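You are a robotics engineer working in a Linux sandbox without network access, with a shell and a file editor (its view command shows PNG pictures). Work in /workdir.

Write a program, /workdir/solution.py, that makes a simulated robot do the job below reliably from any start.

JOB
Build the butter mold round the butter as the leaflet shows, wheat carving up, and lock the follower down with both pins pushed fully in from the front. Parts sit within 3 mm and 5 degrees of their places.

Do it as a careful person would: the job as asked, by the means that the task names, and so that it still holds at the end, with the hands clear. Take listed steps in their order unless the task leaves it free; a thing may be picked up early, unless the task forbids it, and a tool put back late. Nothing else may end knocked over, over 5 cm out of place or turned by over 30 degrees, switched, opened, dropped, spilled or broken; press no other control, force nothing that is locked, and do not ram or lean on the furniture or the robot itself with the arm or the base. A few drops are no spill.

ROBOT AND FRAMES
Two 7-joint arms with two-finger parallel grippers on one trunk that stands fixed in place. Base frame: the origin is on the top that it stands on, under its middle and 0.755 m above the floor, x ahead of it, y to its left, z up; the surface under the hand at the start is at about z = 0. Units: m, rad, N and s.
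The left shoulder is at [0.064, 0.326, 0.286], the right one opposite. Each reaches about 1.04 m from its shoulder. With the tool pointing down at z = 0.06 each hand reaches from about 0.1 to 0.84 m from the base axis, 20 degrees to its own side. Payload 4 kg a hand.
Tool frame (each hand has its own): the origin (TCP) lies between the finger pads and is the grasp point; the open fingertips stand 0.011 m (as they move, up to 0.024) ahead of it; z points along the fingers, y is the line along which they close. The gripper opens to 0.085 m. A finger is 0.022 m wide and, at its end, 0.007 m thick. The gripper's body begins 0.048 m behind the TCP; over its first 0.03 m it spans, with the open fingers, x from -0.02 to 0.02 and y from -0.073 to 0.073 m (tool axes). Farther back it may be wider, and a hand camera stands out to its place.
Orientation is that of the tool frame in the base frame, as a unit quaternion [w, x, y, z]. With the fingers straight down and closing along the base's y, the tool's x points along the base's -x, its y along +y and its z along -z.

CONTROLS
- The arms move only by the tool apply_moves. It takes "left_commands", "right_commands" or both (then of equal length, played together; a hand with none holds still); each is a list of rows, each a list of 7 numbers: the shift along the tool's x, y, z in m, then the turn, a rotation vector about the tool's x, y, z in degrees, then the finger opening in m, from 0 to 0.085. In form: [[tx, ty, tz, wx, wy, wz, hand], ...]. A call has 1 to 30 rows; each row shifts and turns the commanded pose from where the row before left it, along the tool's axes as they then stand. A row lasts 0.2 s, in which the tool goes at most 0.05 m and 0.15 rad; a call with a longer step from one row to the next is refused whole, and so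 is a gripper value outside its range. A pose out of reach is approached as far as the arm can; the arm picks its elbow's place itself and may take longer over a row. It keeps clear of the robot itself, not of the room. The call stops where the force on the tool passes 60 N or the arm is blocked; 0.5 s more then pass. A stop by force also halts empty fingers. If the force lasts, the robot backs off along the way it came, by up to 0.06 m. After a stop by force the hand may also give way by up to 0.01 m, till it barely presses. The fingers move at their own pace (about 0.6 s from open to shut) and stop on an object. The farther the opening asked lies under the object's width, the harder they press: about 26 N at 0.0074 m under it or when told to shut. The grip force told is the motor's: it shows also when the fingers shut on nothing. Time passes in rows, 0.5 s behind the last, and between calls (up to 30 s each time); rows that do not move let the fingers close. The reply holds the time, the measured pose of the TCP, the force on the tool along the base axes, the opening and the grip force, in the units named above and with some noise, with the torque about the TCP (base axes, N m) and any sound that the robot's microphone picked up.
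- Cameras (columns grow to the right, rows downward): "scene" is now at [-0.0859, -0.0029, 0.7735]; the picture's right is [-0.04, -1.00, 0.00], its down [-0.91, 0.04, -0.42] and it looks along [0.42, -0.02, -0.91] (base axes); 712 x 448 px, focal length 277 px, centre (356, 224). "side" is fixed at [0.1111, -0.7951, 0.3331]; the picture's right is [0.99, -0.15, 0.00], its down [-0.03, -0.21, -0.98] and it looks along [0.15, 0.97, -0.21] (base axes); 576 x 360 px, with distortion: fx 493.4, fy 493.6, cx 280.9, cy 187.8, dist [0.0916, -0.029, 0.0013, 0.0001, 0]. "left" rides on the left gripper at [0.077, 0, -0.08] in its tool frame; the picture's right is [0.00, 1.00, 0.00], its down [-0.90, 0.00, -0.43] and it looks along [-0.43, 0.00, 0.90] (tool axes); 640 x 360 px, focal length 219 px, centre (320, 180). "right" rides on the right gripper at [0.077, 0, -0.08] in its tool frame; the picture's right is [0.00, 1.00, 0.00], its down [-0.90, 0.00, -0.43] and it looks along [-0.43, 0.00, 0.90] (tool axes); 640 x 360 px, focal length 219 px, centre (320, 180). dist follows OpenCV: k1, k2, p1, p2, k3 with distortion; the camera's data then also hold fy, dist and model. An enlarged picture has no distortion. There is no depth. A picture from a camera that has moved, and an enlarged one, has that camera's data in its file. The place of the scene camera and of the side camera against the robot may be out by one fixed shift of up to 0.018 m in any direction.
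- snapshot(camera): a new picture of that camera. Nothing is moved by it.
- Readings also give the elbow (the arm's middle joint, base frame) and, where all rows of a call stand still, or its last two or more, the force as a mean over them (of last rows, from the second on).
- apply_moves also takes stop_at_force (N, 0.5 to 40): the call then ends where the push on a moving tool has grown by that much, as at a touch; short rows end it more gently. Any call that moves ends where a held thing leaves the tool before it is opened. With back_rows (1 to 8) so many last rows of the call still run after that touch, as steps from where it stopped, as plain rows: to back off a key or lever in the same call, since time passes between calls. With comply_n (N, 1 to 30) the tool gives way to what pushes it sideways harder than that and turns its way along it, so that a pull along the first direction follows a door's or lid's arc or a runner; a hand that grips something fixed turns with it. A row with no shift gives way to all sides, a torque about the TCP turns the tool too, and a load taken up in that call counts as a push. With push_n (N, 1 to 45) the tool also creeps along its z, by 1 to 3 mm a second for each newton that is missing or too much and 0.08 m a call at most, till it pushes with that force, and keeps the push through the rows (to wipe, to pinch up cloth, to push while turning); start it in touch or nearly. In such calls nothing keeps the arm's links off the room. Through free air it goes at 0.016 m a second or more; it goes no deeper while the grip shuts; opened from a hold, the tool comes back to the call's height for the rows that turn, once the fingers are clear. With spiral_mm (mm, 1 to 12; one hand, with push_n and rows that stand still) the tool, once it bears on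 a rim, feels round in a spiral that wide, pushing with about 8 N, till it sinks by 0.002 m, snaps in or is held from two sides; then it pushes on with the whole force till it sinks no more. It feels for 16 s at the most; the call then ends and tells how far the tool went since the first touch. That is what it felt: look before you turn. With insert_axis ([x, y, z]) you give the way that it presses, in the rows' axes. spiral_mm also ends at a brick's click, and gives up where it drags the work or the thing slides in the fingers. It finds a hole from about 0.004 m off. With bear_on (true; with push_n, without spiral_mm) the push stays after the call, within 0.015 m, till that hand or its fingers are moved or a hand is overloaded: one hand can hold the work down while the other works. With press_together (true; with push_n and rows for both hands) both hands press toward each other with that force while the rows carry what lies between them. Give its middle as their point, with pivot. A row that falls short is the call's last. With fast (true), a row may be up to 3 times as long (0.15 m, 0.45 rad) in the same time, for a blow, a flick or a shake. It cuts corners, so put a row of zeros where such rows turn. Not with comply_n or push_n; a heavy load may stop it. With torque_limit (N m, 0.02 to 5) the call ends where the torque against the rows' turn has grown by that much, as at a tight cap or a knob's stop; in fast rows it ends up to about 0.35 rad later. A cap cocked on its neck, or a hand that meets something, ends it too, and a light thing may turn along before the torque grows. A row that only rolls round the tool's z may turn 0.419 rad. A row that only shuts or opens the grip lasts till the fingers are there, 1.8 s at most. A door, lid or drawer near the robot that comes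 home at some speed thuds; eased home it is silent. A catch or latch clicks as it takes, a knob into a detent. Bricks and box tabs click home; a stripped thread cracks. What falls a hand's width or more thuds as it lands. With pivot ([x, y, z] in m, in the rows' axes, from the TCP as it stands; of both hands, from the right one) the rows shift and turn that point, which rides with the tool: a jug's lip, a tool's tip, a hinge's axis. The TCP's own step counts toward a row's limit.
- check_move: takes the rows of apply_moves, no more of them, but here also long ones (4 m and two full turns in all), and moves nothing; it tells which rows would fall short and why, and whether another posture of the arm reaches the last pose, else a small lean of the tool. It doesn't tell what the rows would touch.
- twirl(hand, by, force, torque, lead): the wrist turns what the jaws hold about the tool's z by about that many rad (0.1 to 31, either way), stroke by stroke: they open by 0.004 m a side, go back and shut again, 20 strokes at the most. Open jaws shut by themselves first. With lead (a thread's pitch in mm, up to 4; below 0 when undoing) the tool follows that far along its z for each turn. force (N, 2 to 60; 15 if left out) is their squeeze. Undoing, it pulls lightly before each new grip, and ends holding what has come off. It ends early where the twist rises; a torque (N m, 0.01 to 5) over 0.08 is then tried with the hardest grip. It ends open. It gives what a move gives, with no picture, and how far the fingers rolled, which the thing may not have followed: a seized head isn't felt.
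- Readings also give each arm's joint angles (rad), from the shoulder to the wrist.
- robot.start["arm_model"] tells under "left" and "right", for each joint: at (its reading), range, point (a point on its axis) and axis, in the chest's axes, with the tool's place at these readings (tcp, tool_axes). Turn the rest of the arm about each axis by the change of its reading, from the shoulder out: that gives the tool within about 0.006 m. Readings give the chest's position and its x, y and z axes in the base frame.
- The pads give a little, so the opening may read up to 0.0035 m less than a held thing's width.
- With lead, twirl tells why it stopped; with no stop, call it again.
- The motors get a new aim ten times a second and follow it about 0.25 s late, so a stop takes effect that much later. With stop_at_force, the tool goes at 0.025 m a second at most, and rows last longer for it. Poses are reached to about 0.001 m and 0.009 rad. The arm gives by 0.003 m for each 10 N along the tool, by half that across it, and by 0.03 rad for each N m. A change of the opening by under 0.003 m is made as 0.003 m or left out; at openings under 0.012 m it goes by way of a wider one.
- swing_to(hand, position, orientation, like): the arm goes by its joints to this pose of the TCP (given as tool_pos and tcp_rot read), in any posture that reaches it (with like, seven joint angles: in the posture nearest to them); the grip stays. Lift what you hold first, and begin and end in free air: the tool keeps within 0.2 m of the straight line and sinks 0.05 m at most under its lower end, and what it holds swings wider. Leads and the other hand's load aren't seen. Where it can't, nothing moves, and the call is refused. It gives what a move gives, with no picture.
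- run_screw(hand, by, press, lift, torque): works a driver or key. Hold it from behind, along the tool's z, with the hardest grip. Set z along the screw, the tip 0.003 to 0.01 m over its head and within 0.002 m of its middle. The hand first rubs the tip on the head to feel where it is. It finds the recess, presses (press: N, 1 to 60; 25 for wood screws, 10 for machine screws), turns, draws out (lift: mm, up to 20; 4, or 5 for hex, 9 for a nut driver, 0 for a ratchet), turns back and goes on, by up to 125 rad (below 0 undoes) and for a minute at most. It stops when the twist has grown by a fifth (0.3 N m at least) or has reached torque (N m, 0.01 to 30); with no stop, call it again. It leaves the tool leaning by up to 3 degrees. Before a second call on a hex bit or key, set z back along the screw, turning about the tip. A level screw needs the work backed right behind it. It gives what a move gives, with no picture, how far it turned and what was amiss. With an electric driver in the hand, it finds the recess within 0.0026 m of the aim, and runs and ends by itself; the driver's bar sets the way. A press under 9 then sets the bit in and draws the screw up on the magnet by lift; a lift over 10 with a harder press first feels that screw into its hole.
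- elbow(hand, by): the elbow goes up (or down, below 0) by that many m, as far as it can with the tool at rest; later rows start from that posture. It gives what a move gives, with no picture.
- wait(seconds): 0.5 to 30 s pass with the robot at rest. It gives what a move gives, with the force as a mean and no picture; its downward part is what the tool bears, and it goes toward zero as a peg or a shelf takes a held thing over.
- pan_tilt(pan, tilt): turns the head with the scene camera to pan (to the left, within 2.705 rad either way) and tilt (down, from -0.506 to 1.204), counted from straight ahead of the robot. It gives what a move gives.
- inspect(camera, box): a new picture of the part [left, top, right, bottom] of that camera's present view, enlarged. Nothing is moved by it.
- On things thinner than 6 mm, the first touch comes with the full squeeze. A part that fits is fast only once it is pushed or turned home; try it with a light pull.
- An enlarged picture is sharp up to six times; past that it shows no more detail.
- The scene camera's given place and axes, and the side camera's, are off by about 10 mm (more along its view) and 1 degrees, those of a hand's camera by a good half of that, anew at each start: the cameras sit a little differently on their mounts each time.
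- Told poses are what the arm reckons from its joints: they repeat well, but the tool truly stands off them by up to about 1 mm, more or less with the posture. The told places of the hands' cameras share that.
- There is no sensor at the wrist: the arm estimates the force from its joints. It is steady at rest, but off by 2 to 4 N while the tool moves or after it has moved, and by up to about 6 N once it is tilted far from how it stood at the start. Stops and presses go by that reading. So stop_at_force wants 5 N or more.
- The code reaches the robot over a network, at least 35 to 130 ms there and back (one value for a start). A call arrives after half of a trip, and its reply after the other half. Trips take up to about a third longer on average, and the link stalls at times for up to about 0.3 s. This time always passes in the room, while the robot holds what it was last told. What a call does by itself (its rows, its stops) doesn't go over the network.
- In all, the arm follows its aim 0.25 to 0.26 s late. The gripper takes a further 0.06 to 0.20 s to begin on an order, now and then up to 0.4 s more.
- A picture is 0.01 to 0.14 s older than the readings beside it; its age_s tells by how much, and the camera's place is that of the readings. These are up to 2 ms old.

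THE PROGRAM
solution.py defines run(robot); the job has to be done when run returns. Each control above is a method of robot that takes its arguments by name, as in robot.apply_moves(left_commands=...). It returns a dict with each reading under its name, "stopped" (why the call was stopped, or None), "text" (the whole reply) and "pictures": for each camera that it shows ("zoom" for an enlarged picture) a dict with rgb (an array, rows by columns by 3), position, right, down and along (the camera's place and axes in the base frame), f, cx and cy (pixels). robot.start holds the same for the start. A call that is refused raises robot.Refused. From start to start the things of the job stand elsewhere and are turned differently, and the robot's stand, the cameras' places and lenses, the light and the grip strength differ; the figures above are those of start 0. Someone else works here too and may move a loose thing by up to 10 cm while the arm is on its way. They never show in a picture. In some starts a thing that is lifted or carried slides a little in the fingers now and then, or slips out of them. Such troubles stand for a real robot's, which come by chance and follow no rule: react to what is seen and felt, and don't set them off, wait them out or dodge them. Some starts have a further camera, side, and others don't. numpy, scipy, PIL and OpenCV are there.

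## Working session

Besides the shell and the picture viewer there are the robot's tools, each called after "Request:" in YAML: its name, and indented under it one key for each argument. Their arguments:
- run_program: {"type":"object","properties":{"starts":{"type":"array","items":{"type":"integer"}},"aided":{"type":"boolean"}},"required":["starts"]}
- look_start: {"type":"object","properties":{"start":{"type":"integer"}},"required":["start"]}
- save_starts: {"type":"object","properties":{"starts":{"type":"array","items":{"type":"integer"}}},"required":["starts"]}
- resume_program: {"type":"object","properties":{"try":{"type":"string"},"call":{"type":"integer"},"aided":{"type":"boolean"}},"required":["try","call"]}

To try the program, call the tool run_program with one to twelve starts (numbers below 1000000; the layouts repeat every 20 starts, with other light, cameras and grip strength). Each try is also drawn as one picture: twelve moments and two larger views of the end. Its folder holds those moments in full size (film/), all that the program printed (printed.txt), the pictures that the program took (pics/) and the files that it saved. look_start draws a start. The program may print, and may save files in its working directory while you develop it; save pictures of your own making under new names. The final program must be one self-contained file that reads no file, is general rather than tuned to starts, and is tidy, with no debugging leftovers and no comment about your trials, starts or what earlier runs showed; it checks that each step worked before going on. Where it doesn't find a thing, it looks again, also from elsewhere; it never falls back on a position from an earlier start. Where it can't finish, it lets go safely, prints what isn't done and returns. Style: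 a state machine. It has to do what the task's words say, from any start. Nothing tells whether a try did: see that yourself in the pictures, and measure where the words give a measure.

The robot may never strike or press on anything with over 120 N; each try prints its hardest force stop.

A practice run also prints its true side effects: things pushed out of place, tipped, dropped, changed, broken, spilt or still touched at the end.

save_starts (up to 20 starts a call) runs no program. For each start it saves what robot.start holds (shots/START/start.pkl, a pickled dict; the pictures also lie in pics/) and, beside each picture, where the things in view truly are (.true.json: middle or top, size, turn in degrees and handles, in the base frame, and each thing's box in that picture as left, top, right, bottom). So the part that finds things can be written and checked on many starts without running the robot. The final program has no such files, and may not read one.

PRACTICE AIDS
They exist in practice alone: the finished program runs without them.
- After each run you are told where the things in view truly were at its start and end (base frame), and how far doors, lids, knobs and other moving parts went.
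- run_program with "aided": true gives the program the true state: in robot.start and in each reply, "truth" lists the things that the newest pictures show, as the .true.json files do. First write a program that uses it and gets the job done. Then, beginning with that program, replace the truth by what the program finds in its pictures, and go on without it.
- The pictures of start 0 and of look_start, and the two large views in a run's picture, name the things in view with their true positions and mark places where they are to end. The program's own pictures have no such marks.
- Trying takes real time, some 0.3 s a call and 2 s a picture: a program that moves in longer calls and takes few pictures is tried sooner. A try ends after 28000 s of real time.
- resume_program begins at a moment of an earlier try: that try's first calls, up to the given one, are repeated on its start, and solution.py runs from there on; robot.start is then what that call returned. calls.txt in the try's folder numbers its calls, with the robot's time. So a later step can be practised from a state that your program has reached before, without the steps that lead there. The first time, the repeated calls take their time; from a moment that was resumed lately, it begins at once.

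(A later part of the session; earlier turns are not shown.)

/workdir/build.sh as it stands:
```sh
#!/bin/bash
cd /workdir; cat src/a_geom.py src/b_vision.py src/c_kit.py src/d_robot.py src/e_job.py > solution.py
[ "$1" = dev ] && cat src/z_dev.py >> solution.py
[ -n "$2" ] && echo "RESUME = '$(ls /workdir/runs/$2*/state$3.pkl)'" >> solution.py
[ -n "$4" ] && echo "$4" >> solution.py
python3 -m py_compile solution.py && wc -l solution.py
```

```bash
cd /workdir && cut -c1-180 runs/065_start813/log.txt | grep -v -E "search|still_there"
```

```text
find_part #287 t=488.8 real=0 the left pin   
plan_grasp #292 t=501.6 real=23    
    check: left: row 7, 8, 9, 10 (row 7: the arm would meet the other arm; short by 0.048 m and 0.0 rad; another posture 
approach #294 t=501.6 real=32  (('left', 0, 180, 0), -50)  
    [1] approach pin 0.79  [ 235.9 -289.    30.3] [-0.1 -0.9  0. ] err [-0.1  1.   0.3] (true yaw -90.0 tilt 90)
    move left True off [-0.3 -0.3  1. ] 0.2 [0.4, -0.9, 0.6] 
    [2] approach pin 0.80 [0.79, 0.83] [ 236.  -288.8   30.9] [-0.1 -1.5 -0. ] err [0.  1.2 0.9] (true yaw -90.0 tilt 90)
take #299 t=531.8 real=46   ('[ 236.  -288.8   30.9] [-0.1 -1.5 -0. ]', 'err [0.  1.2 0.9] (true yaw -90.0 tilt 90)') 
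    move left True off [-0.2  0.5  0.6] 0.2 [0.2, -2.1, 1.0] 
    [3] take pin 0.86  [ 236.3 -288.8   30.9] [-0.2 -1.5 -0. ] err [0.3 1.2 0.9] (true yaw -90.0 tilt 90)
carry #302 t=535.5 real=48    (0.016, 27.2)
insert #306 t=542.0 real=54    (0.016, 27.9)
    [4] measure_mold mold 0.78  [ 265.8 -119.1   38.1] [-0.2  0.1  0.1] err [0.8 1.  0.1] (true yaw -90.0 tilt 0)
    [5] measure_mold mold 0.80  [ 265.8 -119.1   38.1] [-0.2  0.1  0.1] err [0.8 0.9 0.1] (true yaw -90.0 tilt 0)
    intact 0.88 3
    [6] measure_hold pin 0.81 [0.75, 0.86, 0.0] [165.9 -86.4 131.6] [-1.1  1.3  0.2] err [0.9 1.6 0.6] (true yaw -91.0 tilt 91)
    [7] measure_mold mold 0.80  [ 265.9 -119.4   38. ] [-0.2  0.1  0.1] err [0.8 0.7 0. ] (true yaw -90.0 tilt 0)
    intact 0.89 2
    [8] measure_hold pin 0.77 [0.75, 0.79] [166.2 -87.2  86.8] [-0.1 -0.2  0.1] err [ 0.2  1.8 -0.2] (true yaw -90.0 tilt 90)
SABOTAGE miss (0, 4.5, 0)
    #316 apply_moves stopped: stopped in row 8 (left hand): the force on the tool changed by as much as was asked; the comman
    move left False off [-10.5  -0.1   0.5] 0.2 [-1.2, -0.7, 0.0] 
lower False
    [9] measure_mold mold 0.80  [ 265.8 -119.7   38. ] [-0.1  0.1  0.1] err [ 0.8  0.4 -0. ] (true yaw -90.0 tilt 0)
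    [10] measure_mold mold 0.81  [ 265.9 -119.5   38. ] [-0.1  0.2  0.1] err [0.8 0.5 0. ] (true yaw -90.0 tilt 0)
    intact 0.88 2
    [11] measure_hold pin 0.77 [0.76, 0.79] [164.9 -87.6  88.8] [ 0.1 -2.7  0.2] err [-0.1  1.4 -0.2] (true yaw -89.0 tilt 88)
    move left True off [-0.3  0.4 -1.1] 0.2 [-1.3, -1.6, -0.2] 
    [12] measure_mold mold 0.85  [ 265.6 -118.8   38.6] [-0.3  0.4  0.1] err [0.5 1.2 0.6] (true yaw -90.0 tilt 0)
    intact 0.9 3
    [13] measure_hold pin 0.74 [0.76, 0.71, 0.0] [184.5 -87.7  87.4] [0.1 0.4 0.1] err [0.5 1.3 1.4] (true yaw -90.0 tilt 91)
    move left True off [-0.1  0.5 -0.5] 0.2 [0.0, -1.8, -0.5] 
lower True
let_go #326 t=565.8 real=87    
check #329 t=569.4 real=89    
    [14] measure_mold mold 0.87  [ 265.  -118.9   38.6] [-0.4  0.4  0.1] err [-0.1  1.2  0.6] (true yaw -90.0 tilt 0)
    intact 0.89 3
    [15] check pin 0.71 [0.64, 0.77, 0.7] [248.1 -88.2  87.2] [-0.1 -1.1  0.1] err [0.1 0.8 1.2] (true yaw -89.0 tilt 89)
push_pin #334 t=573.0 real=94    
    move left True off [-1.9 -0.4 -0.1] 0.2 [-5.0, -0.5, 0.4] 
check #340 t=587.0 real=104    
    [16] measure_mold mold 0.88  [ 265.1 -118.5   38.8] [-0.3  0.5  0.1] err [0.  1.5 0.8] (true yaw -90.0 tilt 0)
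    intact 0.89 3
    [17] check pin 0.65 [0.58, 0.63, 0.62] [259.8 -88.1  87.1] [-0.4  0.2  0.1] err [0.8 1.9 1.1] (true yaw -90.0 tilt 90)
find_part #345 t=590.4 real=110 the right pin   
plan_grasp #349 t=601.6 real=116    
approach #350 t=601.6 real=117  (('left', 0, 180, 2), -50)  
    [18] approach pin 0.83  [ 236.1 -363.6   29.7] [-0.2 -0.8 -0. ] err [ 0.1  1.4 -0.3] (true yaw -90.0 tilt 90)
    move left True off [ 0.1 -0.2  0.3] 0.2 [0.8, -3.8, 0.9] 
    [19] approach pin 0.84 [0.83, 0.85] [ 236.  -364.    29.4] [ 0.1 -1.1  0. ] err [-0.   1.  -0.6] (true yaw -90.0 tilt 90)
take #355 t=617.4 real=130   ('[ 236.  -364.    29.4] [ 0.1 -1.1  0. ]', 'err [-0.   1.  -0.6] (true yaw -90.0 tilt 90)') 
plan_grasp #355 t=617.4 real=130    
    check: left: row 4, 5, 6, 7, 8, 9, 10, 11 (row 4: the arm would meet the other arm; short by 0.042 m and 0.087 rad; a
    check: left: row 8 (row 8: the arm would meet the other arm; short by 0.009 m and 0.0 rad; another posture of the arm
    check: left: row 8 (row 8: the arm would meet the other arm; short by 0.02 m and 0.0 rad; another posture of the arm 
    check: left: row 7, 8, 9, 10, 11, 12, 13, 14 (row 7: the arm would meet the other arm; short by 0.107 m and 0.611 rad
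    check: left: row 7, 8, 9, 10, 11, 12, 13, 14 (row 7: the arm would meet the other arm; short by 0.076 m and 0.436 rad
    check: left: row 7, 8, 9, 10, 11, 12, 13, 14 (row 7: the arm would meet the other arm; short by 0.076 m and 0.436 rad
    check: left: row 4, 5, 6, 7, 8, 9, 10, 11 (row 4: the arm would meet the other arm; short by 0.042 m and 0.087 rad; a
approach #365 t=625.6 real=142  (('left', 0, 180, 2), -50)  
    [20] approach pin 0.83  [ 235.8 -363.4   29.9] [-0.1 -0.8  0. ] err [-0.2  1.6 -0.1] (true yaw -90.0 tilt 90)
    move left True off [-0.5 -0.1 -0.7] 0.3 [0.0, -2.2, 1.3] 
    [21] approach pin 0.82 [0.84, 0.8] [ 235.8 -363.3   30.2] [ 0.2 -1.2 -0. ] err [-0.2  1.7  0.2] (true yaw -90.0 tilt 90)
take #370 t=641.5 real=154   ('[ 235.8 -363.3   30.2] [ 0.2 -1.2 -0. ]', 'err [-0.2  1.7  0.2] (true yaw -90.0 tilt 90)') 
    move left True off [-0.9 -0.1 -1. ] 0.1 [1.0, -2.5, -0.9] 
    [22] take pin 0.85  [ 236.  -363.4   30.3] [ 0.2 -1.2 -0. ] err [0.  1.6 0.3] (true yaw -90.0 tilt 90)
carry #373 t=644.8 real=157    (0.016, 28.0)
    move left False off [-1.2  0.2 -1.7] 0.2 [0.3, -3.6, -1.0] [1.389, 0.901, 0.056, 1.384, -0.26, 0.44, -1.15]
insert #377 t=651.1 real=162    (0.016, 28.3)
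    [23] measure_mold mold 0.83  [ 265.4 -119.    37.6] [-0.2  0.5  0.1] err [ 0.3  1.  -0.4] (true yaw -90.0 tilt 0)
    [24] measure_mold mold 0.84  [ 265.6 -119.1   37.2] [-0.2  0.4  0.1] err [ 0.5  1.  -0.8] (true yaw -90.0 tilt 0)
    intact 0.89 3
    [25] measure_hold pin 0.78 [0.75, 0.81, 0.0] [ 166.8 -147.1  130.5] [-0.1  6.7 -0.2] err [-0.2  0.9 -0.5] (true yaw -93.0 tilt 96)
    [26] measure_mold mold 0.80  [ 265.9 -118.7   37.7] [-0.2  0.4  0.1] err [ 0.8  1.3 -0.3] (true yaw -90.0 tilt 0)
    intact 0.88 2
    [27] measure_hold pin 0.73 [0.73, 0.75] [ 166.8 -149.6   87.5] [-0.3  0.5  0.1] err [-0.2  1.4  0.5] (true yaw -90.0 tilt 90)
SABOTAGE miss (0, -3, 0)
    #387 apply_moves stopped: stopped in row 7 (left hand): the force on the tool changed by as much as was asked; the comman
    move left False off [-12.    0.4  -0.3] 0.2 [-2.2, -0.8, -0.5] 
lower False
    [28] measure_mold mold 0.83  [ 265.8 -118.9   37.9] [-0.1  0.4  0.1] err [ 0.7  1.1 -0.1] (true yaw -90.0 tilt 0)
    [29] measure_mold mold 0.83  [ 265.7 -118.8   37.7] [-0.1  0.4  0.1] err [ 0.6  1.2 -0.3] (true yaw -90.0 tilt 0)
    intact 0.89 2
    [30] measure_hold pin 0.74 [0.75, 0.74] [ 166.  -149.7   88.3] [-0.7 -0.8  0.1] err [0.  1.3 0.3] (true yaw -90.0 tilt 89)
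    move left True off [ 0.5 -0.2  0. ] 0.2 [-1.4, -0.6, -0.6] 
    [31] measure_mold mold 0.85  [ 265.5 -118.8   37.5] [-0.   0.4  0.1] err [ 0.4  1.2 -0.5] (true yaw -90.0 tilt 0)
    intact 0.89 3
    [32] measure_hold pin 0.71 [0.73, 0.7, 0.0] [ 184.8 -149.8   86.8] [-0.1  0.4  0.1] err [-0.2  1.2 -0.2] (true yaw -90.0 tilt 90)
    move left True off [ 0.1  0.6 -0.7] 0.2 [-1.4, -1.5, 0.0] 
lower True
let_go #397 t=673.6 real=193    
check #400 t=677.3 real=195    
    [33] measure_mold mold 0.91  [ 265.3 -118.8   38.5] [-0.1  0.5  0.1] err [0.2 1.2 0.5] (true yaw -90.0 tilt 0)
    intact 0.9 3
    [34] check pin 0.64 [0.57, 0.62, 0.67] [ 248.8 -150.4   86.5] [-0.4 -0.   0.1] err [0.8 0.6 0.5] (true yaw -89.0 tilt 89)
push_pin #405 t=680.9 real=200    
    move left False off [-2.  -0.4 -0. ] 0.4 [-4.3, -1.0, 0.6] 
check #411 t=694.7 real=211    
    [35] measure_mold mold 0.91  [ 265.2 -118.8   38.4] [-0.1  0.5  0.1] err [0.1 1.3 0.4] (true yaw -90.0 tilt 0)
    intact 0.9 3
    [36] check pin 0.71 [0.66, 0.72, 0.78] [ 259.7 -150.3   86.2] [-0.3  0.4  0.1] err [0.7 0.7 0.2] (true yaw -90.0 tilt 90)
finish #416 t=698.1 real=216    
    [37] back_to_displaced end wall 0.87  [ 265.  -175.8   30.4] [179.8  -0.7  -0.1] err [-0.6  1.1  0.4] (true yaw 0.0 tilt 0)
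    [38] back_to_displaced end wall 0.87  [265.4 -62.   30.6] [-0.1  0.3 -0. ] err [-0.4  1.   0.6] (true yaw 0.0 tilt 0)
    [39] back_to_displaced side wall 0.92  [ 299.3 -118.7   30.4] [-90.1   0.2  -0.4] err [0.5 1.2 0.4] (true yaw -90.0 tilt 0)
    [40] back_to_displaced side wall 0.91  [ 231.8 -118.7   30.1] [-90.1   0.1  -0. ] err [0.8 1.2 0.1] (true yaw -90.0 tilt 0)
    [41] back_to_displaced follower 0.86  [ 265.9 -118.    72.1] [-90.5   0.5  -0.5] err [0.1 1.7 0.1] (true yaw -90.0 tilt 0)
    [42] back_to_displaced pin 0.64  [258.7 -88.2  86.6] [-0.5  0.4  0.1] err [-0.3  1.8  0.6] (true yaw -90.0 tilt 90)
    [43] back_to_displaced pin 0.62  [ 259.4 -150.2   86.1] [-0.5  0.3  0.1] err [0.4 0.8 0.1] (true yaw -90.0 tilt 90)
scene [ 2.5 -1.5 14.3  0.3 -0.2 -0.5] [ 5.5 17.5]
left [ 0.9  0.9 -2.5  0.3 -0.2  0. ] [ 5.2 17.8]
right [  3.   -0.7 -11.8   0.    0.1   0.3] [ 1.5 12.6]
the wheat block [-0.1 -0.1  0.1  0.2 -0.   0.1]
the right end wall [ 0.1  0.2  0.2 -0.  -0.2 -0.3]
the left end wall [ 0.  -0.1  0.1 -0.1  0.   0.3]
the butter [ 0.2  0.2  0.2  0.2  0.8 -0. ]
the back wall [ 0.2 -0.1  0.6  0.2  0.  -0.1]
the front wall [-0.3  0.7 -0.2  0.6  0.   0.1]
the follower [-1.   0.1 -0.5  0.1  0.5 -0.3]
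the left pin [ 0.  -0.6 -0.8 -0.  -0.3 -0.1]
the right pin [ 0.1 -0.4 -1.2 -0.  -0.1 -0.2]
```

```bash
cd /workdir && rm -rf src_v10 && cp -r src src_v10 && ./build.sh && awk 'length>120' solution.py | wc -l && grep -n -E "pickle|open\(|truth|log\(" solution.py; cp solution.py solution_v10_clean.py
```

```text
1939 solution.py
0
271:    return -np.diff(np.log(colours + 0.02), axis=-1)
415:    return np.exp(np.average(np.log((totals + 0.5) / (counts + 0.5)), weights=np.sqrt(counts)))
1056:        light = np.log(view.sample(view.project(face)).mean(-1) + 0.02).astype(np.float32)
```

Request:
run_program:
  starts: [900,901,902,903,904,905,906,907,908,909,910,911]
  aided: false

```text
start 900: the program ran to its end; ended at 751 s after 418 calls; force stops 0; side effects: none; picture: runs/066_start900/film.png
truly, at the start (base frame, m): carved wheat block middle [0.168, 0.223, 0.017], turned 142.0 degrees; short end wall middle [0.355, 0.315, 0.046], turned 0.0 degrees; long side wall middle [0.33, -0.185, 0.046], turned -90.0 degrees; locking pin middle [0.236, -0.14, 0.03], turned -90.0 degrees; short end wall middle [0.355, 0.25, 0.046], turned 0.0 degrees; long side wall middle [0.395, -0.185, 0.046], turned -90.0 degrees; locking pin middle [0.236, -0.215, 0.03], turned -90.0 degrees; worked butter middle [0.388, 0.095, 0.023], turned -90.0 degrees; follower middle [0.3, 0.185, 0.039], turned 0.0 degrees; dinner candle middle [0.685, 0.421, 0.238], turned 118.0 degrees; dinner candle middle [0.695, 0.583, 0.238], turned 83.0 degrees; candlestick middle [0.686, 0.42, 0.07], turned -66.0 degrees; leaflet middle [0.665, 0.1, 0.133], turned -90.0 degrees; butter making board middle [0.3, 0.03, 0.017], turned -90.0 degrees; soapstone slab middle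 [0.265, 0.03, 0.028], turned -90.0 degrees; candlestick middle [0.695, 0.582, 0.07], turned -102.0 degrees
truly, at the end (base frame, m): carved wheat block middle [0.265, 0.03, 0.044], turned -90.0 degrees; short end wall middle [0.266, 0.087, 0.064], turned 0.0 degrees; long side wall middle [0.299, 0.03, 0.064], turned -90.0 degrees; locking pin middle [0.259, 0.061, 0.086], turned -90.0 degrees; short end wall middle [0.266, -0.027, 0.064], turned 0.0 degrees; long side wall middle [0.231, 0.03, 0.064], turned -90.0 degrees; locking pin middle [0.259, -0.001, 0.086], turned -90.0 degrees; worked butter middle [0.265, 0.031, 0.061], turned -90.0 degrees; follower middle [0.265, 0.03, 0.099], turned 90.0 degrees; dinner candle middle [0.685, 0.421, 0.238], turned 118.0 degrees; salt shaker middle [0.584, -0.627, 0.06], turned -108.0 degrees; dinner candle middle [0.695, 0.583, 0.238], turned 83.0 degrees
truly, parts that move: serving turntable turns from 0 (shut) to 360 (open) degrees: -0 at the start, -0 to -0 on the way, -0 at the end
the wheat block slipped out of the fingers; looking for it
The mold is built and both pins are in.

start 901: the program ran to its end; ended at 812 s after 457 calls; force stops 0; side effects: none; picture: runs/066_start901/film.png
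truly, at the start (base frame, m): carved wheat block middle [0.188, 0.265, 0.018], turned -97.0 degrees; short end wall middle [0.305, 0.265, 0.046], turned 0.0 degrees; long side wall middle [0.28, -0.235, 0.046], turned -90.0 degrees; locking pin middle [0.186, -0.19, 0.03], turned -90.0 degrees; short end wall middle [0.305, 0.2, 0.046], turned 0.0 degrees; long side wall middle [0.345, -0.235, 0.046], turned -90.0 degrees; locking pin middle [0.186, -0.265, 0.03], turned -90.0 degrees; worked butter middle [0.338, 0.045, 0.023], turned -90.0 degrees; follower middle [0.25, 0.135, 0.039], turned 0.0 degrees; dinner candle middle [0.602, 0.371, 0.238], turned 63.0 degrees; leaflet middle [0.615, 0.05, 0.133], turned -90.0 degrees; candlestick middle [0.601, 0.37, 0.07], turned -122.0 degrees; dinner candle middle [0.645, 0.539, 0.238], turned 95.0 degrees; butter making board middle [0.25, -0.02, 0.017], turned -90.0 degrees; soapstone slab middle [0.215, -0.02, 0.028], turned -90.0 degrees; candlestick middle [0.645, 0.538, 0.07], turned -89.0 degrees
truly, at the end (base frame, m): carved wheat block middle [0.215, -0.02, 0.044], turned -90.0 degrees; short end wall middle [0.216, 0.037, 0.064], turned 0.0 degrees; long side wall middle [0.249, -0.02, 0.064], turned -90.0 degrees; locking pin middle [0.209, 0.012, 0.086], turned -90.0 degrees; short end wall middle [0.216, -0.077, 0.064], turned 0.0 degrees; long side wall middle [0.181, -0.019, 0.064], turned -90.0 degrees; locking pin middle [0.209, -0.05, 0.086], turned -90.0 degrees; worked butter middle [0.215, -0.02, 0.061], turned -90.0 degrees; follower middle [0.216, -0.02, 0.099], turned 90.0 degrees; dinner candle middle [0.602, 0.371, 0.238], turned 63.0 degrees; dinner candle middle [0.645, 0.539,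 0.238], turned 95.0 degrees; candlestick middle [0.601, 0.37, 0.07], turned -122.0 degrees; serving turntable middle [0.591, -0.567, 0.022], turned to -0.0 degrees (shut 0.0, open 360.0)
truly, parts that move: serving turntable turns from 0 (shut) to 360 (open) degrees: -0 at the start, -0 to -0 on the way, -0 at the end
The mold is built and both pins are in.

start 902: the program ran to its end; ended at 696 s after 399 calls; force stops 0; side effects: none; picture: runs/066_start902/film.png
truly, at the start (base frame, m): carved wheat block middle [0.199, 0.252, 0.018], turned -86.0 degrees; short end wall middle [0.305, 0.265, 0.046], turned 0.0 degrees; long side wall middle [0.28, -0.235, 0.046], turned -90.0 degrees; locking pin middle [0.186, -0.19, 0.03], turned -90.0 degrees; short end wall middle [0.305, 0.2, 0.046], turned 0.0 degrees; long side wall middle [0.345, -0.235, 0.046], turned -90.0 degrees; locking pin middle [0.186, -0.265, 0.03], turned -90.0 degrees; worked butter middle [0.355, -0.021, 0.023], turned -96.0 degrees; follower middle [0.25, 0.135, 0.039], turned 0.0 degrees; dinner candle middle [0.629, 0.39, 0.238], turned 93.0 degrees; leaflet middle [0.615, 0.05, 0.133], turned -90.0 degrees; candlestick middle [0.629, 0.388, 0.07], turned -91.0 degrees; dinner candle middle [0.624, 0.541, 0.238], turned 85.0 degrees; butter making board middle [0.25, -0.02, 0.017], turned -90.0 degrees; soapstone slab middle [0.215, -0.02, 0.028], turned -90.0 degrees; serving turntable middle [0.613, -0.541, 0.022], turned to -0.0 degrees (shut 0.0, open 360.0)
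truly, at the end (base frame, m): carved wheat block middle [0.215, -0.02, 0.044], turned -90.0 degrees; short end wall middle [0.216, 0.037, 0.064], turned 0.0 degrees; long side wall middle [0.249, -0.021, 0.064], turned -90.0 degrees; locking pin middle [0.209, 0.01, 0.086], turned -90.0 degrees; short end wall middle [0.216, -0.077, 0.064], turned 0.0 degrees; long side wall middle [0.181, -0.021, 0.064], turned -90.0 degrees; locking pin middle [0.209, -0.051, 0.086], turned -90.0 degrees; worked butter middle [0.215, -0.019, 0.061], turned -90.0 degrees; follower middle [0.216, -0.02, 0.099], turned -90.0 degrees; dinner candle middle [0.624, 0.541, 0.238], turned 85.0 degrees; dinner candle middle [0.629, 0.39, 0.238], turned 93.0 degrees; salt shaker middle [0.596, -0.65, 0.06], turned -86.0 degrees; serving turntable middle [0.613, -0.541, 0.022], turned to -0.0 degrees (shut 0.0, open 360.0); candlestick middle [0.624, 0.539, 0.07], turned -99.0 degrees
truly, parts that move: serving turntable turns from 0 (shut) to 360 (open) degrees: -0 at the start, -0 to -0 on the way, -0 at the end
The mold is built and both pins are in.

start 903: the program ran to its end; ended at 743 s after 428 calls; force stops 0; side effects: none; picture: runs/066_start903/film.png
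truly, at the start (base frame, m): carved wheat block middle [0.222, 0.257, 0.018], turned 60.0 degrees; short end wall middle [0.355, 0.265, 0.046], turned 0.0 degrees; long side wall middle [0.33, -0.235, 0.046], turned -90.0 degrees; locking pin middle [0.236, -0.19, 0.03], turned -90.0 degrees; short end wall middle [0.355, 0.2, 0.046], turned 0.0 degrees; long side wall middle [0.395, -0.235, 0.046], turned -90.0 degrees; locking pin middle [0.236, -0.265, 0.03], turned -90.0 degrees; worked butter middle [0.39, 0.029, 0.023], turned -105.0 degrees; follower middle [0.3, 0.135, 0.039], turned 0.0 degrees; dinner candle middle [0.683, 0.396, 0.238], turned 68.0 degrees; butter making board middle [0.3, -0.02, 0.017], turned -90.0 degrees; soapstone slab middle [0.265, -0.02, 0.028], turned -90.0 degrees; leaflet middle [0.665, 0.05, 0.133], turned -90.0 degrees; dinner candle middle [0.644, 0.537, 0.238], turned 95.0 degrees; candlestick middle [0.683, 0.394, 0.07], turned -116.0 degrees
truly, at the end (base frame, m): carved wheat block middle [0.265, -0.02, 0.044], turned 90.0 degrees; short end wall middle [0.266, 0.037, 0.064], turned 0.0 degrees; long side wall middle [0.299, -0.02, 0.064], turned -90.0 degrees; locking pin middle [0.259, 0.01, 0.086], turned -90.0 degrees; short end wall middle [0.266, -0.077, 0.064], turned 0.0 degrees; long side wall middle [0.231, -0.02, 0.064], turned -90.0 degrees; locking pin middle [0.259, -0.051, 0.086], turned -90.0 degrees; worked butter middle [0.265, -0.021, 0.061], turned -90.0 degrees; follower middle [0.266, -0.021, 0.099], turned 90.0 degrees; dinner candle middle [0.644, 0.537, 0.238], turned 95.0 degrees; dinner candle middle [0.683, 0.396, 0.238], turned 68.0 degrees; salt shaker middle [0.577, -0.637, 0.06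], turned -116.0 degrees
truly, parts that move: serving turntable turns from 0 (shut) to 360 (open) degrees: -0 at the start, -0 to -0 on the way, -0 at the end
The mold is built and both pins are in.

start 904: the program ran to its end; ended at 703 s after 394 calls; force stops 0; side effects: none; picture: runs/066_start904/film.png
truly, at the start (base frame, m): carved wheat block middle [0.196, 0.317, 0.018], turned 178.0 degrees; short end wall middle [0.355, 0.315, 0.046], turned 0.0 degrees; long side wall middle [0.33, -0.185, 0.046], turned -90.0 degrees; locking pin middle [0.236, -0.14, 0.03], turned -90.0 degrees; short end wall middle [0.355, 0.25, 0.046], turned 0.0 degrees; long side wall middle [0.395, -0.185, 0.046], turned -90.0 degrees; locking pin middle [0.236, -0.215, 0.03], turned -90.0 degrees; worked butter middle [0.388, 0.095, 0.023], turned -90.0 degrees; follower middle [0.3, 0.185, 0.039], turned 0.0 degrees; dinner candle middle [0.693, 0.418, 0.238], turned 109.0 degrees; dinner candle middle [0.628, 0.573, 0.238], turned 119.0 degrees; candlestick middle [0.693, 0.417, 0.07], turned -75.0 degrees; leaflet middle [0.665, 0.1, 0.133], turned -90.0 degrees; butter making board middle [0.3, 0.03, 0.017], turned -90.0 degrees; candlestick middle [0.629, 0.572, 0.07], turned -65.0 degrees; soapstone slab middle [0.265, 0.03, 0.028], turned -90.0 degrees
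truly, at the end (base frame, m): carved wheat block middle [0.265, 0.03, 0.044], turned -90.0 degrees; short end wall middle [0.266, 0.087, 0.064], turned 0.0 degrees; long side wall middle [0.299, 0.03, 0.064], turned -90.0 degrees; locking pin middle [0.259, 0.061, 0.086], turned -90.0 degrees; short end wall middle [0.266, -0.027, 0.064], turned 0.0 degrees; long side wall middle [0.231, 0.03, 0.064], turned -90.0 degrees; locking pin middle [0.259, -0.001, 0.086], turned -90.0 degrees; worked butter middle [0.265, 0.03, 0.061], turned -90.0 degrees; follower middle [0.265, 0.03, 0.099], turned -90.0 degrees; dinner candle middle [0.628, 0.573, 0.238], turned 119.0 degrees; dinner candle middle [0.693, 0.418, 0.238], turned 109.0 degrees
truly, parts that move: serving turntable turns from 0 (shut) to 360 (open) degrees: -0 at the start, -0 to -0 on the way, -0 at the end
The mold is built and both pins are in.

start 905: the program ran to its end; ended at 1194 s after 606 calls; force stops 0; side effects: none; picture: runs/066_start905/film.png
truly, at the start (base frame, m): carved wheat block middle [0.181, 0.259, 0.018], turned 55.0 degrees; short end wall middle [0.305, 0.265, 0.046], turned 0.0 degrees; long side wall middle [0.28, -0.235, 0.046], turned -90.0 degrees; locking pin middle [0.186, -0.19, 0.03], turned -90.0 degrees; short end wall middle [0.305, 0.2, 0.046], turned 0.0 degrees; long side wall middle [0.345, -0.235, 0.046], turned -90.0 degrees; locking pin middle [0.186, -0.265, 0.03], turned -90.0 degrees; worked butter middle [0.338, 0.045, 0.023], turned -90.0 degrees; follower middle [0.25, 0.135, 0.039], turned 0.0 degrees; dinner candle middle [0.6, 0.354, 0.238], turned 88.0 degrees; dinner candle middle [0.617, 0.529, 0.238],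 turned 122.0 degrees; candlestick middle [0.6, 0.353, 0.07], turned -96.0 degrees; leaflet middle [0.615, 0.05, 0.133], turned -90.0 degrees; butter making board middle [0.25, -0.02, 0.017], turned -90.0 degrees; soapstone slab middle [0.215, -0.02, 0.028], turned -90.0 degrees; candlestick middle [0.618, 0.528, 0.07], turned -62.0 degrees
truly, at the end (base frame, m): carved wheat block middle [0.215, -0.02, 0.044], turned 90.0 degrees; short end wall middle [0.215, 0.037, 0.064], turned 0.0 degrees; long side wall middle [0.249, -0.02, 0.064], turned -90.0 degrees; locking pin middle [0.209, 0.011, 0.086], turned -90.0 degrees; short end wall middle [0.215, -0.077, 0.064], turned 0.0 degrees; long side wall middle [0.181, -0.02, 0.064], turned -90.0 degrees; locking pin middle [0.209, -0.051, 0.086], turned -90.0 degrees; worked butter middle [0.214, -0.019, 0.061], turned -90.0 degrees; follower middle [0.215, -0.02, 0.099], turned 90.0 degrees; dinner candle middle [0.6, 0.354, 0.238], turned 88.0 degrees; dinner candle middle [0.617, 0.529, 0.238], turned 122.0 degrees; candlestick middle [0.6, 0.353, 0.07], turned -96.0 degrees; salt shaker middle [0.55, -0.702, 0.06], turned -100.0 degrees; candlestick middle [0.618, 0.528, 0.07], turned -62.0 degrees; serving turntable middle [0.593, -0.601, 0.022], turned to -0.0 degrees (shut 0.0, open 360.0)
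truly, parts that move: serving turntable turns from 0 (shut) to 360 (open) degrees: -0 at the start, -0 to -0 on the way, -0 at the end
the front wall slipped out of the fingers; looking for it
The mold is built and both pins are in.

start 906: the program ran to its end; ended at 690 s after 386 calls; force stops 0; side effects: none; picture: runs/066_start906/film.png
truly, at the start (base frame, m): carved wheat block middle [0.176, 0.225, 0.018], turned -109.0 degrees; short end wall middle [0.355, 0.315, 0.046], turned 0.0 degrees; long side wall middle [0.33, -0.185, 0.046], turned -90.0 degrees; locking pin middle [0.236, -0.14, 0.03], turned -90.0 degrees; short end wall middle [0.355, 0.25, 0.046], turned 0.0 degrees; long side wall middle [0.395, -0.185, 0.046], turned -90.0 degrees; locking pin middle [0.236, -0.215, 0.03], turned -90.0 degrees; worked butter middle [0.388, 0.095, 0.023], turned -90.0 degrees; follower middle [0.3, 0.185, 0.039], turned 0.0 degrees; dinner candle middle [0.685, 0.464, 0.238], turned 92.0 degrees; leaflet middle [0.665, 0.1, 0.133], turned -90.0 degrees; butter making board middle [0.3, 0.03, 0.017], turned -90.0 degrees; soapstone slab middle [0.265, 0.03, 0.028], turned -90.0 degrees; candlestick middle [0.685, 0.462, 0.07], turned -92.0 degrees; dinner candle middle [0.705, 0.587, 0.238], turned 92.0 degrees
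truly, at the end (base frame, m): carved wheat block middle [0.265, 0.03, 0.044], turned -90.0 degrees; short end wall middle [0.266, 0.087, 0.064], turned 0.0 degrees; long side wall middle [0.299, 0.029, 0.064], turned -90.0 degrees; locking pin middle [0.259, 0.061, 0.086], turned -90.0 degrees; short end wall middle [0.266, -0.027, 0.064], turned 0.0 degrees; long side wall middle [0.231, 0.029, 0.064], turned -90.0 degrees; locking pin middle [0.259, -0.002, 0.086], turned -90.0 degrees; worked butter middle [0.265, 0.03, 0.061], turned -90.0 degrees; follower middle [0.265, 0.03, 0.099], turned -90.0 degrees; dinner candle middle [0.685, 0.464, 0.238], turned 92.0 degrees; dinner candle middle [0.705, 0.587, 0.238], turned 92.0 degrees
truly, parts that move: serving turntable turns from 0 (shut) to 360 (open) degrees: -0 at the start, -0 to -0 on the way, -0 at the end
The mold is built and both pins are in.

start 907: the program ran to its end; ended at 742 s after 417 calls; force stops 0; side effects: none; picture: runs/066_start907/film.png
truly, at the start (base frame, m): carved wheat block middle [0.225, 0.18, 0.018], turned -90.0 degrees; short end wall middle [0.355, 0.215, 0.046], turned 0.0 degrees; long side wall middle [0.33, -0.285, 0.046], turned -90.0 degrees; locking pin middle [0.236, -0.24, 0.03], turned -90.0 degrees; short end wall middle [0.355, 0.15, 0.046], turned 0.0 degrees; long side wall middle [0.395, -0.285, 0.046], turned -90.0 degrees; locking pin middle [0.236, -0.315, 0.03], turned -90.0 degrees; worked butter middle [0.388, -0.005, 0.023], turned -90.0 degrees; follower middle [0.3, 0.085, 0.039], turned 0.0 degrees; soapstone slab middle [0.265, -0.07, 0.028], turned -90.0 degrees; dinner candle middle [0.648, 0.319, 0.238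], turned 73.0 degrees; butter making board middle [0.3, -0.07, 0.017], turned -90.0 degrees; leaflet middle [0.665, 0.0, 0.133], turned -90.0 degrees
truly, at the end (base frame, m): carved wheat block middle [0.265, -0.07, 0.044], turned -90.0 degrees; short end wall middle [0.265, -0.013, 0.064], turned 0.0 degrees; long side wall middle [0.299, -0.071, 0.064], turned -90.0 degrees; locking pin middle [0.259, -0.04, 0.086], turned -90.0 degrees; short end wall middle [0.265, -0.127, 0.064], turned 0.0 degrees; long side wall middle [0.231, -0.071, 0.064], turned -90.0 degrees; locking pin middle [0.259, -0.102, 0.086], turned -90.0 degrees; worked butter middle [0.265, -0.071, 0.061], turned -90.0 degrees; follower middle [0.265, -0.07, 0.099], turned 90.0 degrees; dinner candle middle [0.661, 0.496, 0.238], turned 91.0 degrees; dinner candle middle [0.648, 0.319, 0.238], turned 73.0 degrees
truly, parts that move: serving turntable turns from 0 (shut) to 360 (open) degrees: -0 at the start, -0 to -0 on the way, -0 at the end
The mold is built and both pins are in.

start 908: the program ran to its end; ended at 682 s after 381 calls; force stops 0; side effects: none; picture: runs/066_start908/film.png
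truly, at the start (base frame, m): carved wheat block middle [0.18, 0.229, 0.018], turned -37.0 degrees; short end wall middle [0.355, 0.315, 0.046], turned 0.0 degrees; long side wall middle [0.33, -0.185, 0.046], turned -90.0 degrees; locking pin middle [0.236, -0.14, 0.03], turned -90.0 degrees; short end wall middle [0.355, 0.25, 0.046], turned 0.0 degrees; long side wall middle [0.395, -0.185, 0.046], turned -90.0 degrees; locking pin middle [0.236, -0.215, 0.03], turned -90.0 degrees; worked butter middle [0.388, 0.095, 0.023], turned -90.0 degrees; follower middle [0.308, 0.203, 0.039], turned -180.0 degrees; dinner candle middle [0.687, 0.421, 0.238], turned 84.0 degrees; leaflet middle [0.665, 0.1, 0.133], turned -90.0 degrees; dinner candle middle [0.637, 0.571, 0.238], turned 77.0 degrees; candlestick middle [0.687, 0.42, 0.07], turned -101.0 degrees; butter making board middle [0.3, 0.03, 0.017], turned -90.0 degrees; soapstone slab middle [0.265, 0.03, 0.028], turned -90.0 degrees; candlestick middle [0.637, 0.57, 0.07], turned -107.0 degrees
truly, at the end (base frame, m): carved wheat block middle [0.265, 0.03, 0.044], turned 90.0 degrees; short end wall middle [0.266, 0.087, 0.064], turned 0.0 degrees; long side wall middle [0.299, 0.029, 0.064], turned -90.0 degrees; locking pin middle [0.259, 0.061, 0.086], turned -90.0 degrees; short end wall middle [0.266, -0.027, 0.064], turned 0.0 degrees; long side wall middle [0.231, 0.029, 0.064], turned -90.0 degrees; locking pin middle [0.259, -0.002, 0.086], turned -90.0 degrees; worked butter middle [0.266, 0.03, 0.061], turned -90.0 degrees; follower middle [0.266, 0.03, 0.099], turned -90.0 degrees; dinner candle middle [0.637, 0.571, 0.238], turned 77.0 degrees; dinner candle middle [0.687, 0.421, 0.238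], turned 84.0 degrees; salt shaker middle [0.623, -0.585, 0.06], turned -81.0 degrees
truly, parts that move: serving turntable turns from 0 (shut) to 360 (open) degrees: -0 at the start, -0 to -0 on the way, -0 at the end
The mold is built and both pins are in.

start 909: the program ran to its end; ended at 787 s after 446 calls; force stops 0; side effects: none; picture: runs/066_start909/film.png
truly, at the start (base frame, m): carved wheat block middle [0.198, 0.259, 0.018], turned 76.0 degrees; short end wall middle [0.355, 0.265, 0.046], turned 0.0 degrees; long side wall middle [0.33, -0.235, 0.046], turned -90.0 degrees; locking pin middle [0.236, -0.19, 0.03], turned -90.0 degrees; short end wall middle [0.355, 0.2, 0.046], turned 0.0 degrees; long side wall middle [0.395, -0.235, 0.046], turned -90.0 degrees; locking pin middle [0.236, -0.265, 0.03], turned -90.0 degrees; worked butter middle [0.388, 0.045, 0.023], turned -90.0 degrees; follower middle [0.3, 0.135, 0.039], turned 0.0 degrees; dinner candle middle [0.683, 0.387, 0.238], turned 100.0 degrees; leaflet middle [0.665, 0.05, 0.133], turned -90.0 degrees; soapstone slab middle [0.265, -0.02, 0.028], turned -90.0 degrees; butter making board middle [0.3, -0.02, 0.017], turned -90.0 degrees; candlestick middle [0.684, 0.385, 0.07], turned -84.0 degrees; dinner candle middle [0.671, 0.539, 0.238], turned 97.0 degrees
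truly, at the end (base frame, m): carved wheat block middle [0.265, -0.02, 0.044], turned 90.0 degrees; short end wall middle [0.266, 0.037, 0.064], turned 0.0 degrees; long side wall middle [0.299, -0.021, 0.064], turned -90.0 degrees; locking pin middle [0.259, 0.01, 0.086], turned -90.0 degrees; short end wall middle [0.266, -0.077, 0.064], turned 0.0 degrees; long side wall middle [0.231, -0.021, 0.064], turned -90.0 degrees; locking pin middle [0.259, -0.052, 0.086], turned -90.0 degrees; worked butter middle [0.265, -0.021, 0.061], turned -90.0 degrees; follower middle [0.265, -0.021, 0.099], turned -90.0 degrees; dinner candle middle [0.671, 0.539, 0.238], turned 97.0 degrees; dinner candle middle [0.683, 0.387, 0.238], turned 100.0 degrees; salt shaker middle [0.572, -0.681, 0.06], turned -116.0 degrees
truly, parts that move: serving turntable turns from 0 (shut) to 360 (open) degrees: -0 at the start, -0 to -0 on the way, -0 at the end
The mold is built and both pins are in.

start 910: the program ran to its end; ended at 739 s after 443 calls; force stops 0; side effects: none; picture: runs/066_start910/film.png
truly, at the start (base frame, m): carved wheat block middle [0.173, 0.215, 0.018], turned -104.0 degrees; short end wall middle [0.305, 0.215, 0.046], turned 0.0 degrees; long side wall middle [0.28, -0.285, 0.046], turned -90.0 degrees; locking pin middle [0.186, -0.24, 0.03], turned -90.0 degrees; short end wall middle [0.305, 0.15, 0.046], turned 0.0 degrees; long side wall middle [0.345, -0.285, 0.046], turned -90.0 degrees; locking pin middle [0.186, -0.315, 0.03], turned -90.0 degrees; worked butter middle [0.338, -0.005, 0.023], turned -90.0 degrees; follower middle [0.25, 0.085, 0.039], turned 0.0 degrees; leaflet middle [0.615, 0.0, 0.133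], turned -90.0 degrees; dinner candle middle [0.589, 0.354, 0.238], turned 76.0 degrees; butter making board middle [0.25, -0.07, 0.017], turned -90.0 degrees; soapstone slab middle [0.215, -0.07, 0.028], turned -90.0 degrees; candlestick middle [0.589, 0.353, 0.07], turned -108.0 degrees; serving turntable middle [0.528, -0.52, 0.022], turned to -0.0 degrees (shut 0.0, open 360.0); dinner candle middle [0.609, 0.486, 0.238], turned 101.0 degrees
truly, at the end (base frame, m): carved wheat block middle [0.215, -0.07, 0.044], turned -90.0 degrees; short end wall middle [0.216, -0.013, 0.064], turned 0.0 degrees; long side wall middle [0.249, -0.071, 0.064], turned -90.0 degrees; locking pin middle [0.209, -0.039, 0.086], turned -90.0 degrees; short end wall middle [0.216, -0.127, 0.064], turned 0.0 degrees; long side wall middle [0.181, -0.071, 0.064], turned -90.0 degrees; locking pin middle [0.209, -0.101, 0.086], turned -90.0 degrees; worked butter middle [0.215, -0.069, 0.061], turned -90.0 degrees; follower middle [0.216, -0.071, 0.099], turned -90.0 degrees; dinner candle middle [0.609, 0.486, 0.238], turned 101.0 degrees; dinner candle middle [0.589, 0.354, 0.238], turned 76.0 degrees; salt shaker middle [0.516, -0.629, 0.06], turned -83.0 degrees; serving turntable middle [0.528, -0.52, 0.022], turned to -0.0 degrees (shut 0.0, open 360.0); pepper shaker middle [0.567, -0.623, 0.06], turned -83.0 degrees; candlestick middle [0.609, 0.485, 0.07], turned -83.0 degrees; candlestick middle [0.589, 0.353, 0.07], turned -108.0 degrees
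truly, parts that move: serving turntable turns from 0 (shut) to 360 (open) degrees: -0 at the start, -0 to -0 on the way, -0 at the end
The mold is built and both pins are in.

start 911: the program ran to its end; ended at 763 s after 431 calls; force stops 0; side effects: none; picture: runs/066_start911/film.png
truly, at the start (base frame, m): carved wheat block middle [0.153, 0.194, 0.018], turned -70.0 degrees; short end wall middle [0.305, 0.215, 0.046], turned 0.0 degrees; long side wall middle [0.28, -0.285, 0.046], turned -90.0 degrees; locking pin middle [0.186, -0.24, 0.03], turned -90.0 degrees; short end wall middle [0.305, 0.15, 0.046], turned 0.0 degrees; long side wall middle [0.345, -0.285, 0.046], turned -90.0 degrees; locking pin middle [0.186, -0.315, 0.03], turned -90.0 degrees; worked butter middle [0.338, -0.005, 0.023], turned -90.0 degrees; follower middle [0.25, 0.085, 0.039], turned 0.0 degrees; dinner candle middle [0.616, 0.328, 0.238], turned 73.0 degrees; leaflet middle [0.615, 0.0, 0.133], turned -90.0 degrees; dinner candle middle [0.58, 0.472, 0.238], turned 100.0 degrees; candlestick middle [0.616, 0.327, 0.07], turned -111.0 degrees; butter making board middle [0.25, -0.07, 0.017], turned -90.0 degrees; soapstone slab middle [0.215, -0.07, 0.028], turned -90.0 degrees
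truly, at the end (base frame, m): carved wheat block middle [0.215, -0.07, 0.044], turned -90.0 degrees; short end wall middle [0.216, -0.013, 0.064], turned 0.0 degrees; long side wall middle [0.249, -0.07, 0.064], turned -90.0 degrees; locking pin middle [0.209, -0.04, 0.086], turned -90.0 degrees; short end wall middle [0.216, -0.127, 0.064], turned 0.0 degrees; long side wall middle [0.181, -0.07, 0.064], turned -90.0 degrees; locking pin middle [0.209, -0.101, 0.086], turned -90.0 degrees; worked butter middle [0.216, -0.07, 0.061], turned -90.0 degrees; follower middle [0.216, -0.07, 0.099], turned 90.0 degrees; dinner candle middle [0.58, 0.472, 0.238], turned 100.0 degrees; dinner candle middle [0.616, 0.328, 0.238], turned 73.0 degrees; candlestick middle [0.58, 0.471, 0.07], turned -84.0 degrees; salt shaker middle [0.554, -0.641, 0.06], turned -95.0 degrees; serving turntable middle [0.589, -0.537, 0.022], turned to -0.0 degrees (shut 0.0, open 360.0); pepper shaker middle [0.605, -0.646, 0.06], turned -95.0 degrees
truly, parts that move: serving turntable turns from 0 (shut) to 360 (open) degrees: -0 at the start, -0 to -0 on the way, -0 at the end
The mold is built and both pins are in.
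```

View /workdir/runs/066_start900/film.png

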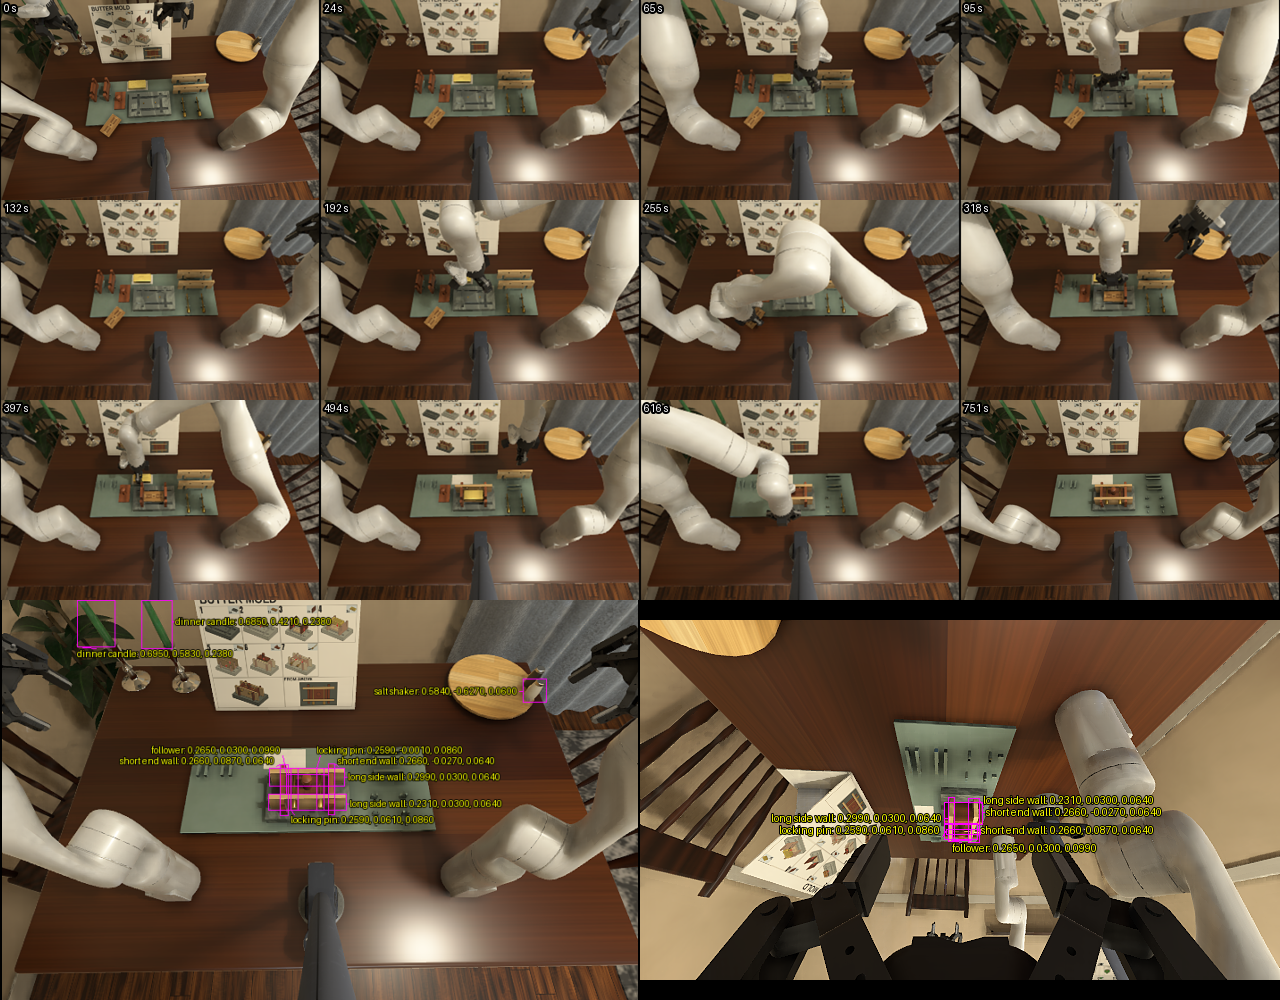

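View /workdir/runs/066_start905/film.png

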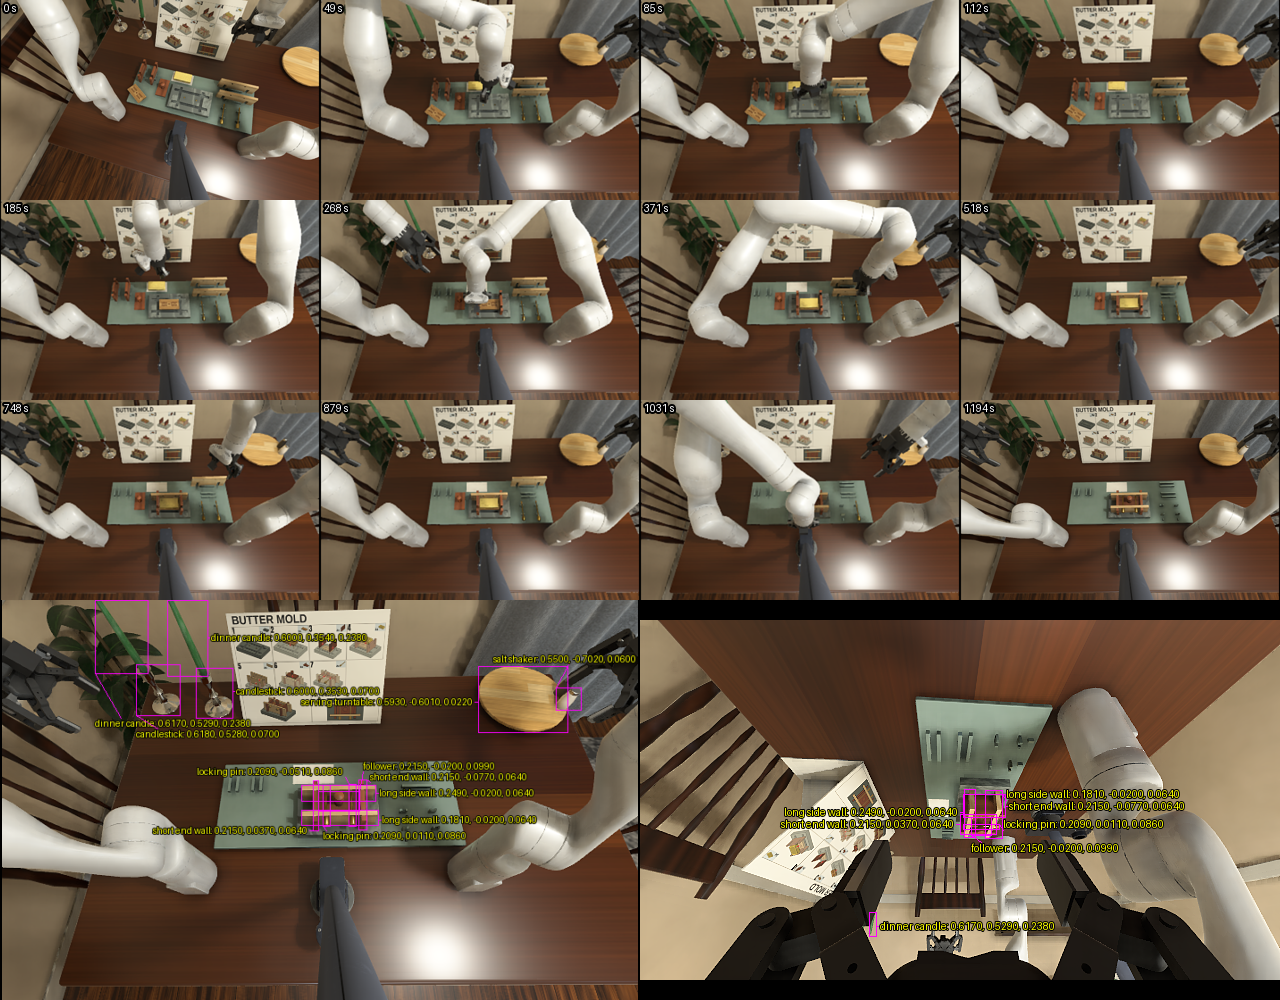

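```bash
cd /workdir && cat sheet.py; ls runs/066_start900/pics | tr '\n' ' ' | cut -c1-1500
```

```text
import sys, cv2, numpy as np, glob
run, out, names = sys.argv[1], sys.argv[2], sys.argv[3:]
tiles = []
for n in names:
    f = glob.glob(f'runs/{run}/pics/{n}_*.png')[0]
    im = cv2.resize(cv2.imread(f), (640, 380)); cv2.putText(im, f.split('/')[-1], (5, 20), 0, 0.6, (0, 255, 255), 2); tiles.append(im)
while len(tiles) % 3: tiles.append(np.zeros_like(tiles[0]))
cv2.imwrite(out, np.vstack([np.hstack(tiles[i:i + 3]) for i in range(0, len(tiles), 3)]))
000_left.json 000_left.png 000_right.json 000_right.png 000_scene.json 000_scene.png 000_side.json 000_side.png 002_scene.json 002_scene.png 012_zoom.json 012_zoom.png 015_left.json 015_left.png 018_left.json 018_left.png 020_left.json 020_left.png 023_left.json 023_left.png 025_left.json 025_left.png 028_left.json 028_left.png 033_right.json 033_right.png 036_right.json 036_right.png 039_right.json 039_right.png 042_right.json 042_right.png 045_right.json 045_right.png 048_right.json 048_right.png 051_zoom.json 051_zoom.png 052_zoom.json 052_zoom.png 057_zoom.json 057_zoom.png 061_right.json 061_right.png 063_right.json 063_right.png 077_right.json 077_right.png 081_right.json 081_right.png 085_right.json 085_right.png 088_right.json 088_right.png 093_zoom.json 093_zoom.png 094_zoom.json 094_zoom.png 100_right.json 100_right.png 103_zoom.json 103_zoom.png 106_right.json 106_right.png 112_right.json 112_right.png 113_zoom.json 113_zoom.png 114_zoom.json 114_zoom.png 116_right.json 116_right.png 117_zoom.json 117_zoom.png 118_zoom.json 118_zoom.png 125_right.json 125_right.png 126_zoom.json 126_zoom.png 127_zoom.json 127_zoom.png 131_zoom.json 131_zoom.png 135_zoom.json 135_zoom.png 138_zoom.json 138_zoom.png 140_left.json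 140_left.png 147_left.json 147_left.png 148_zoom.json 148_zoom.png 149_zoom.json 149_zoom.png 151_left.json 151_left.png 152_zoom.json 152_zoom.png 153_zoom.json 153_zoom.png 160_left.json 160_left.png 161_zoom.json 161_zoom.png 162_zoom.json 162_zoom.png 16
```

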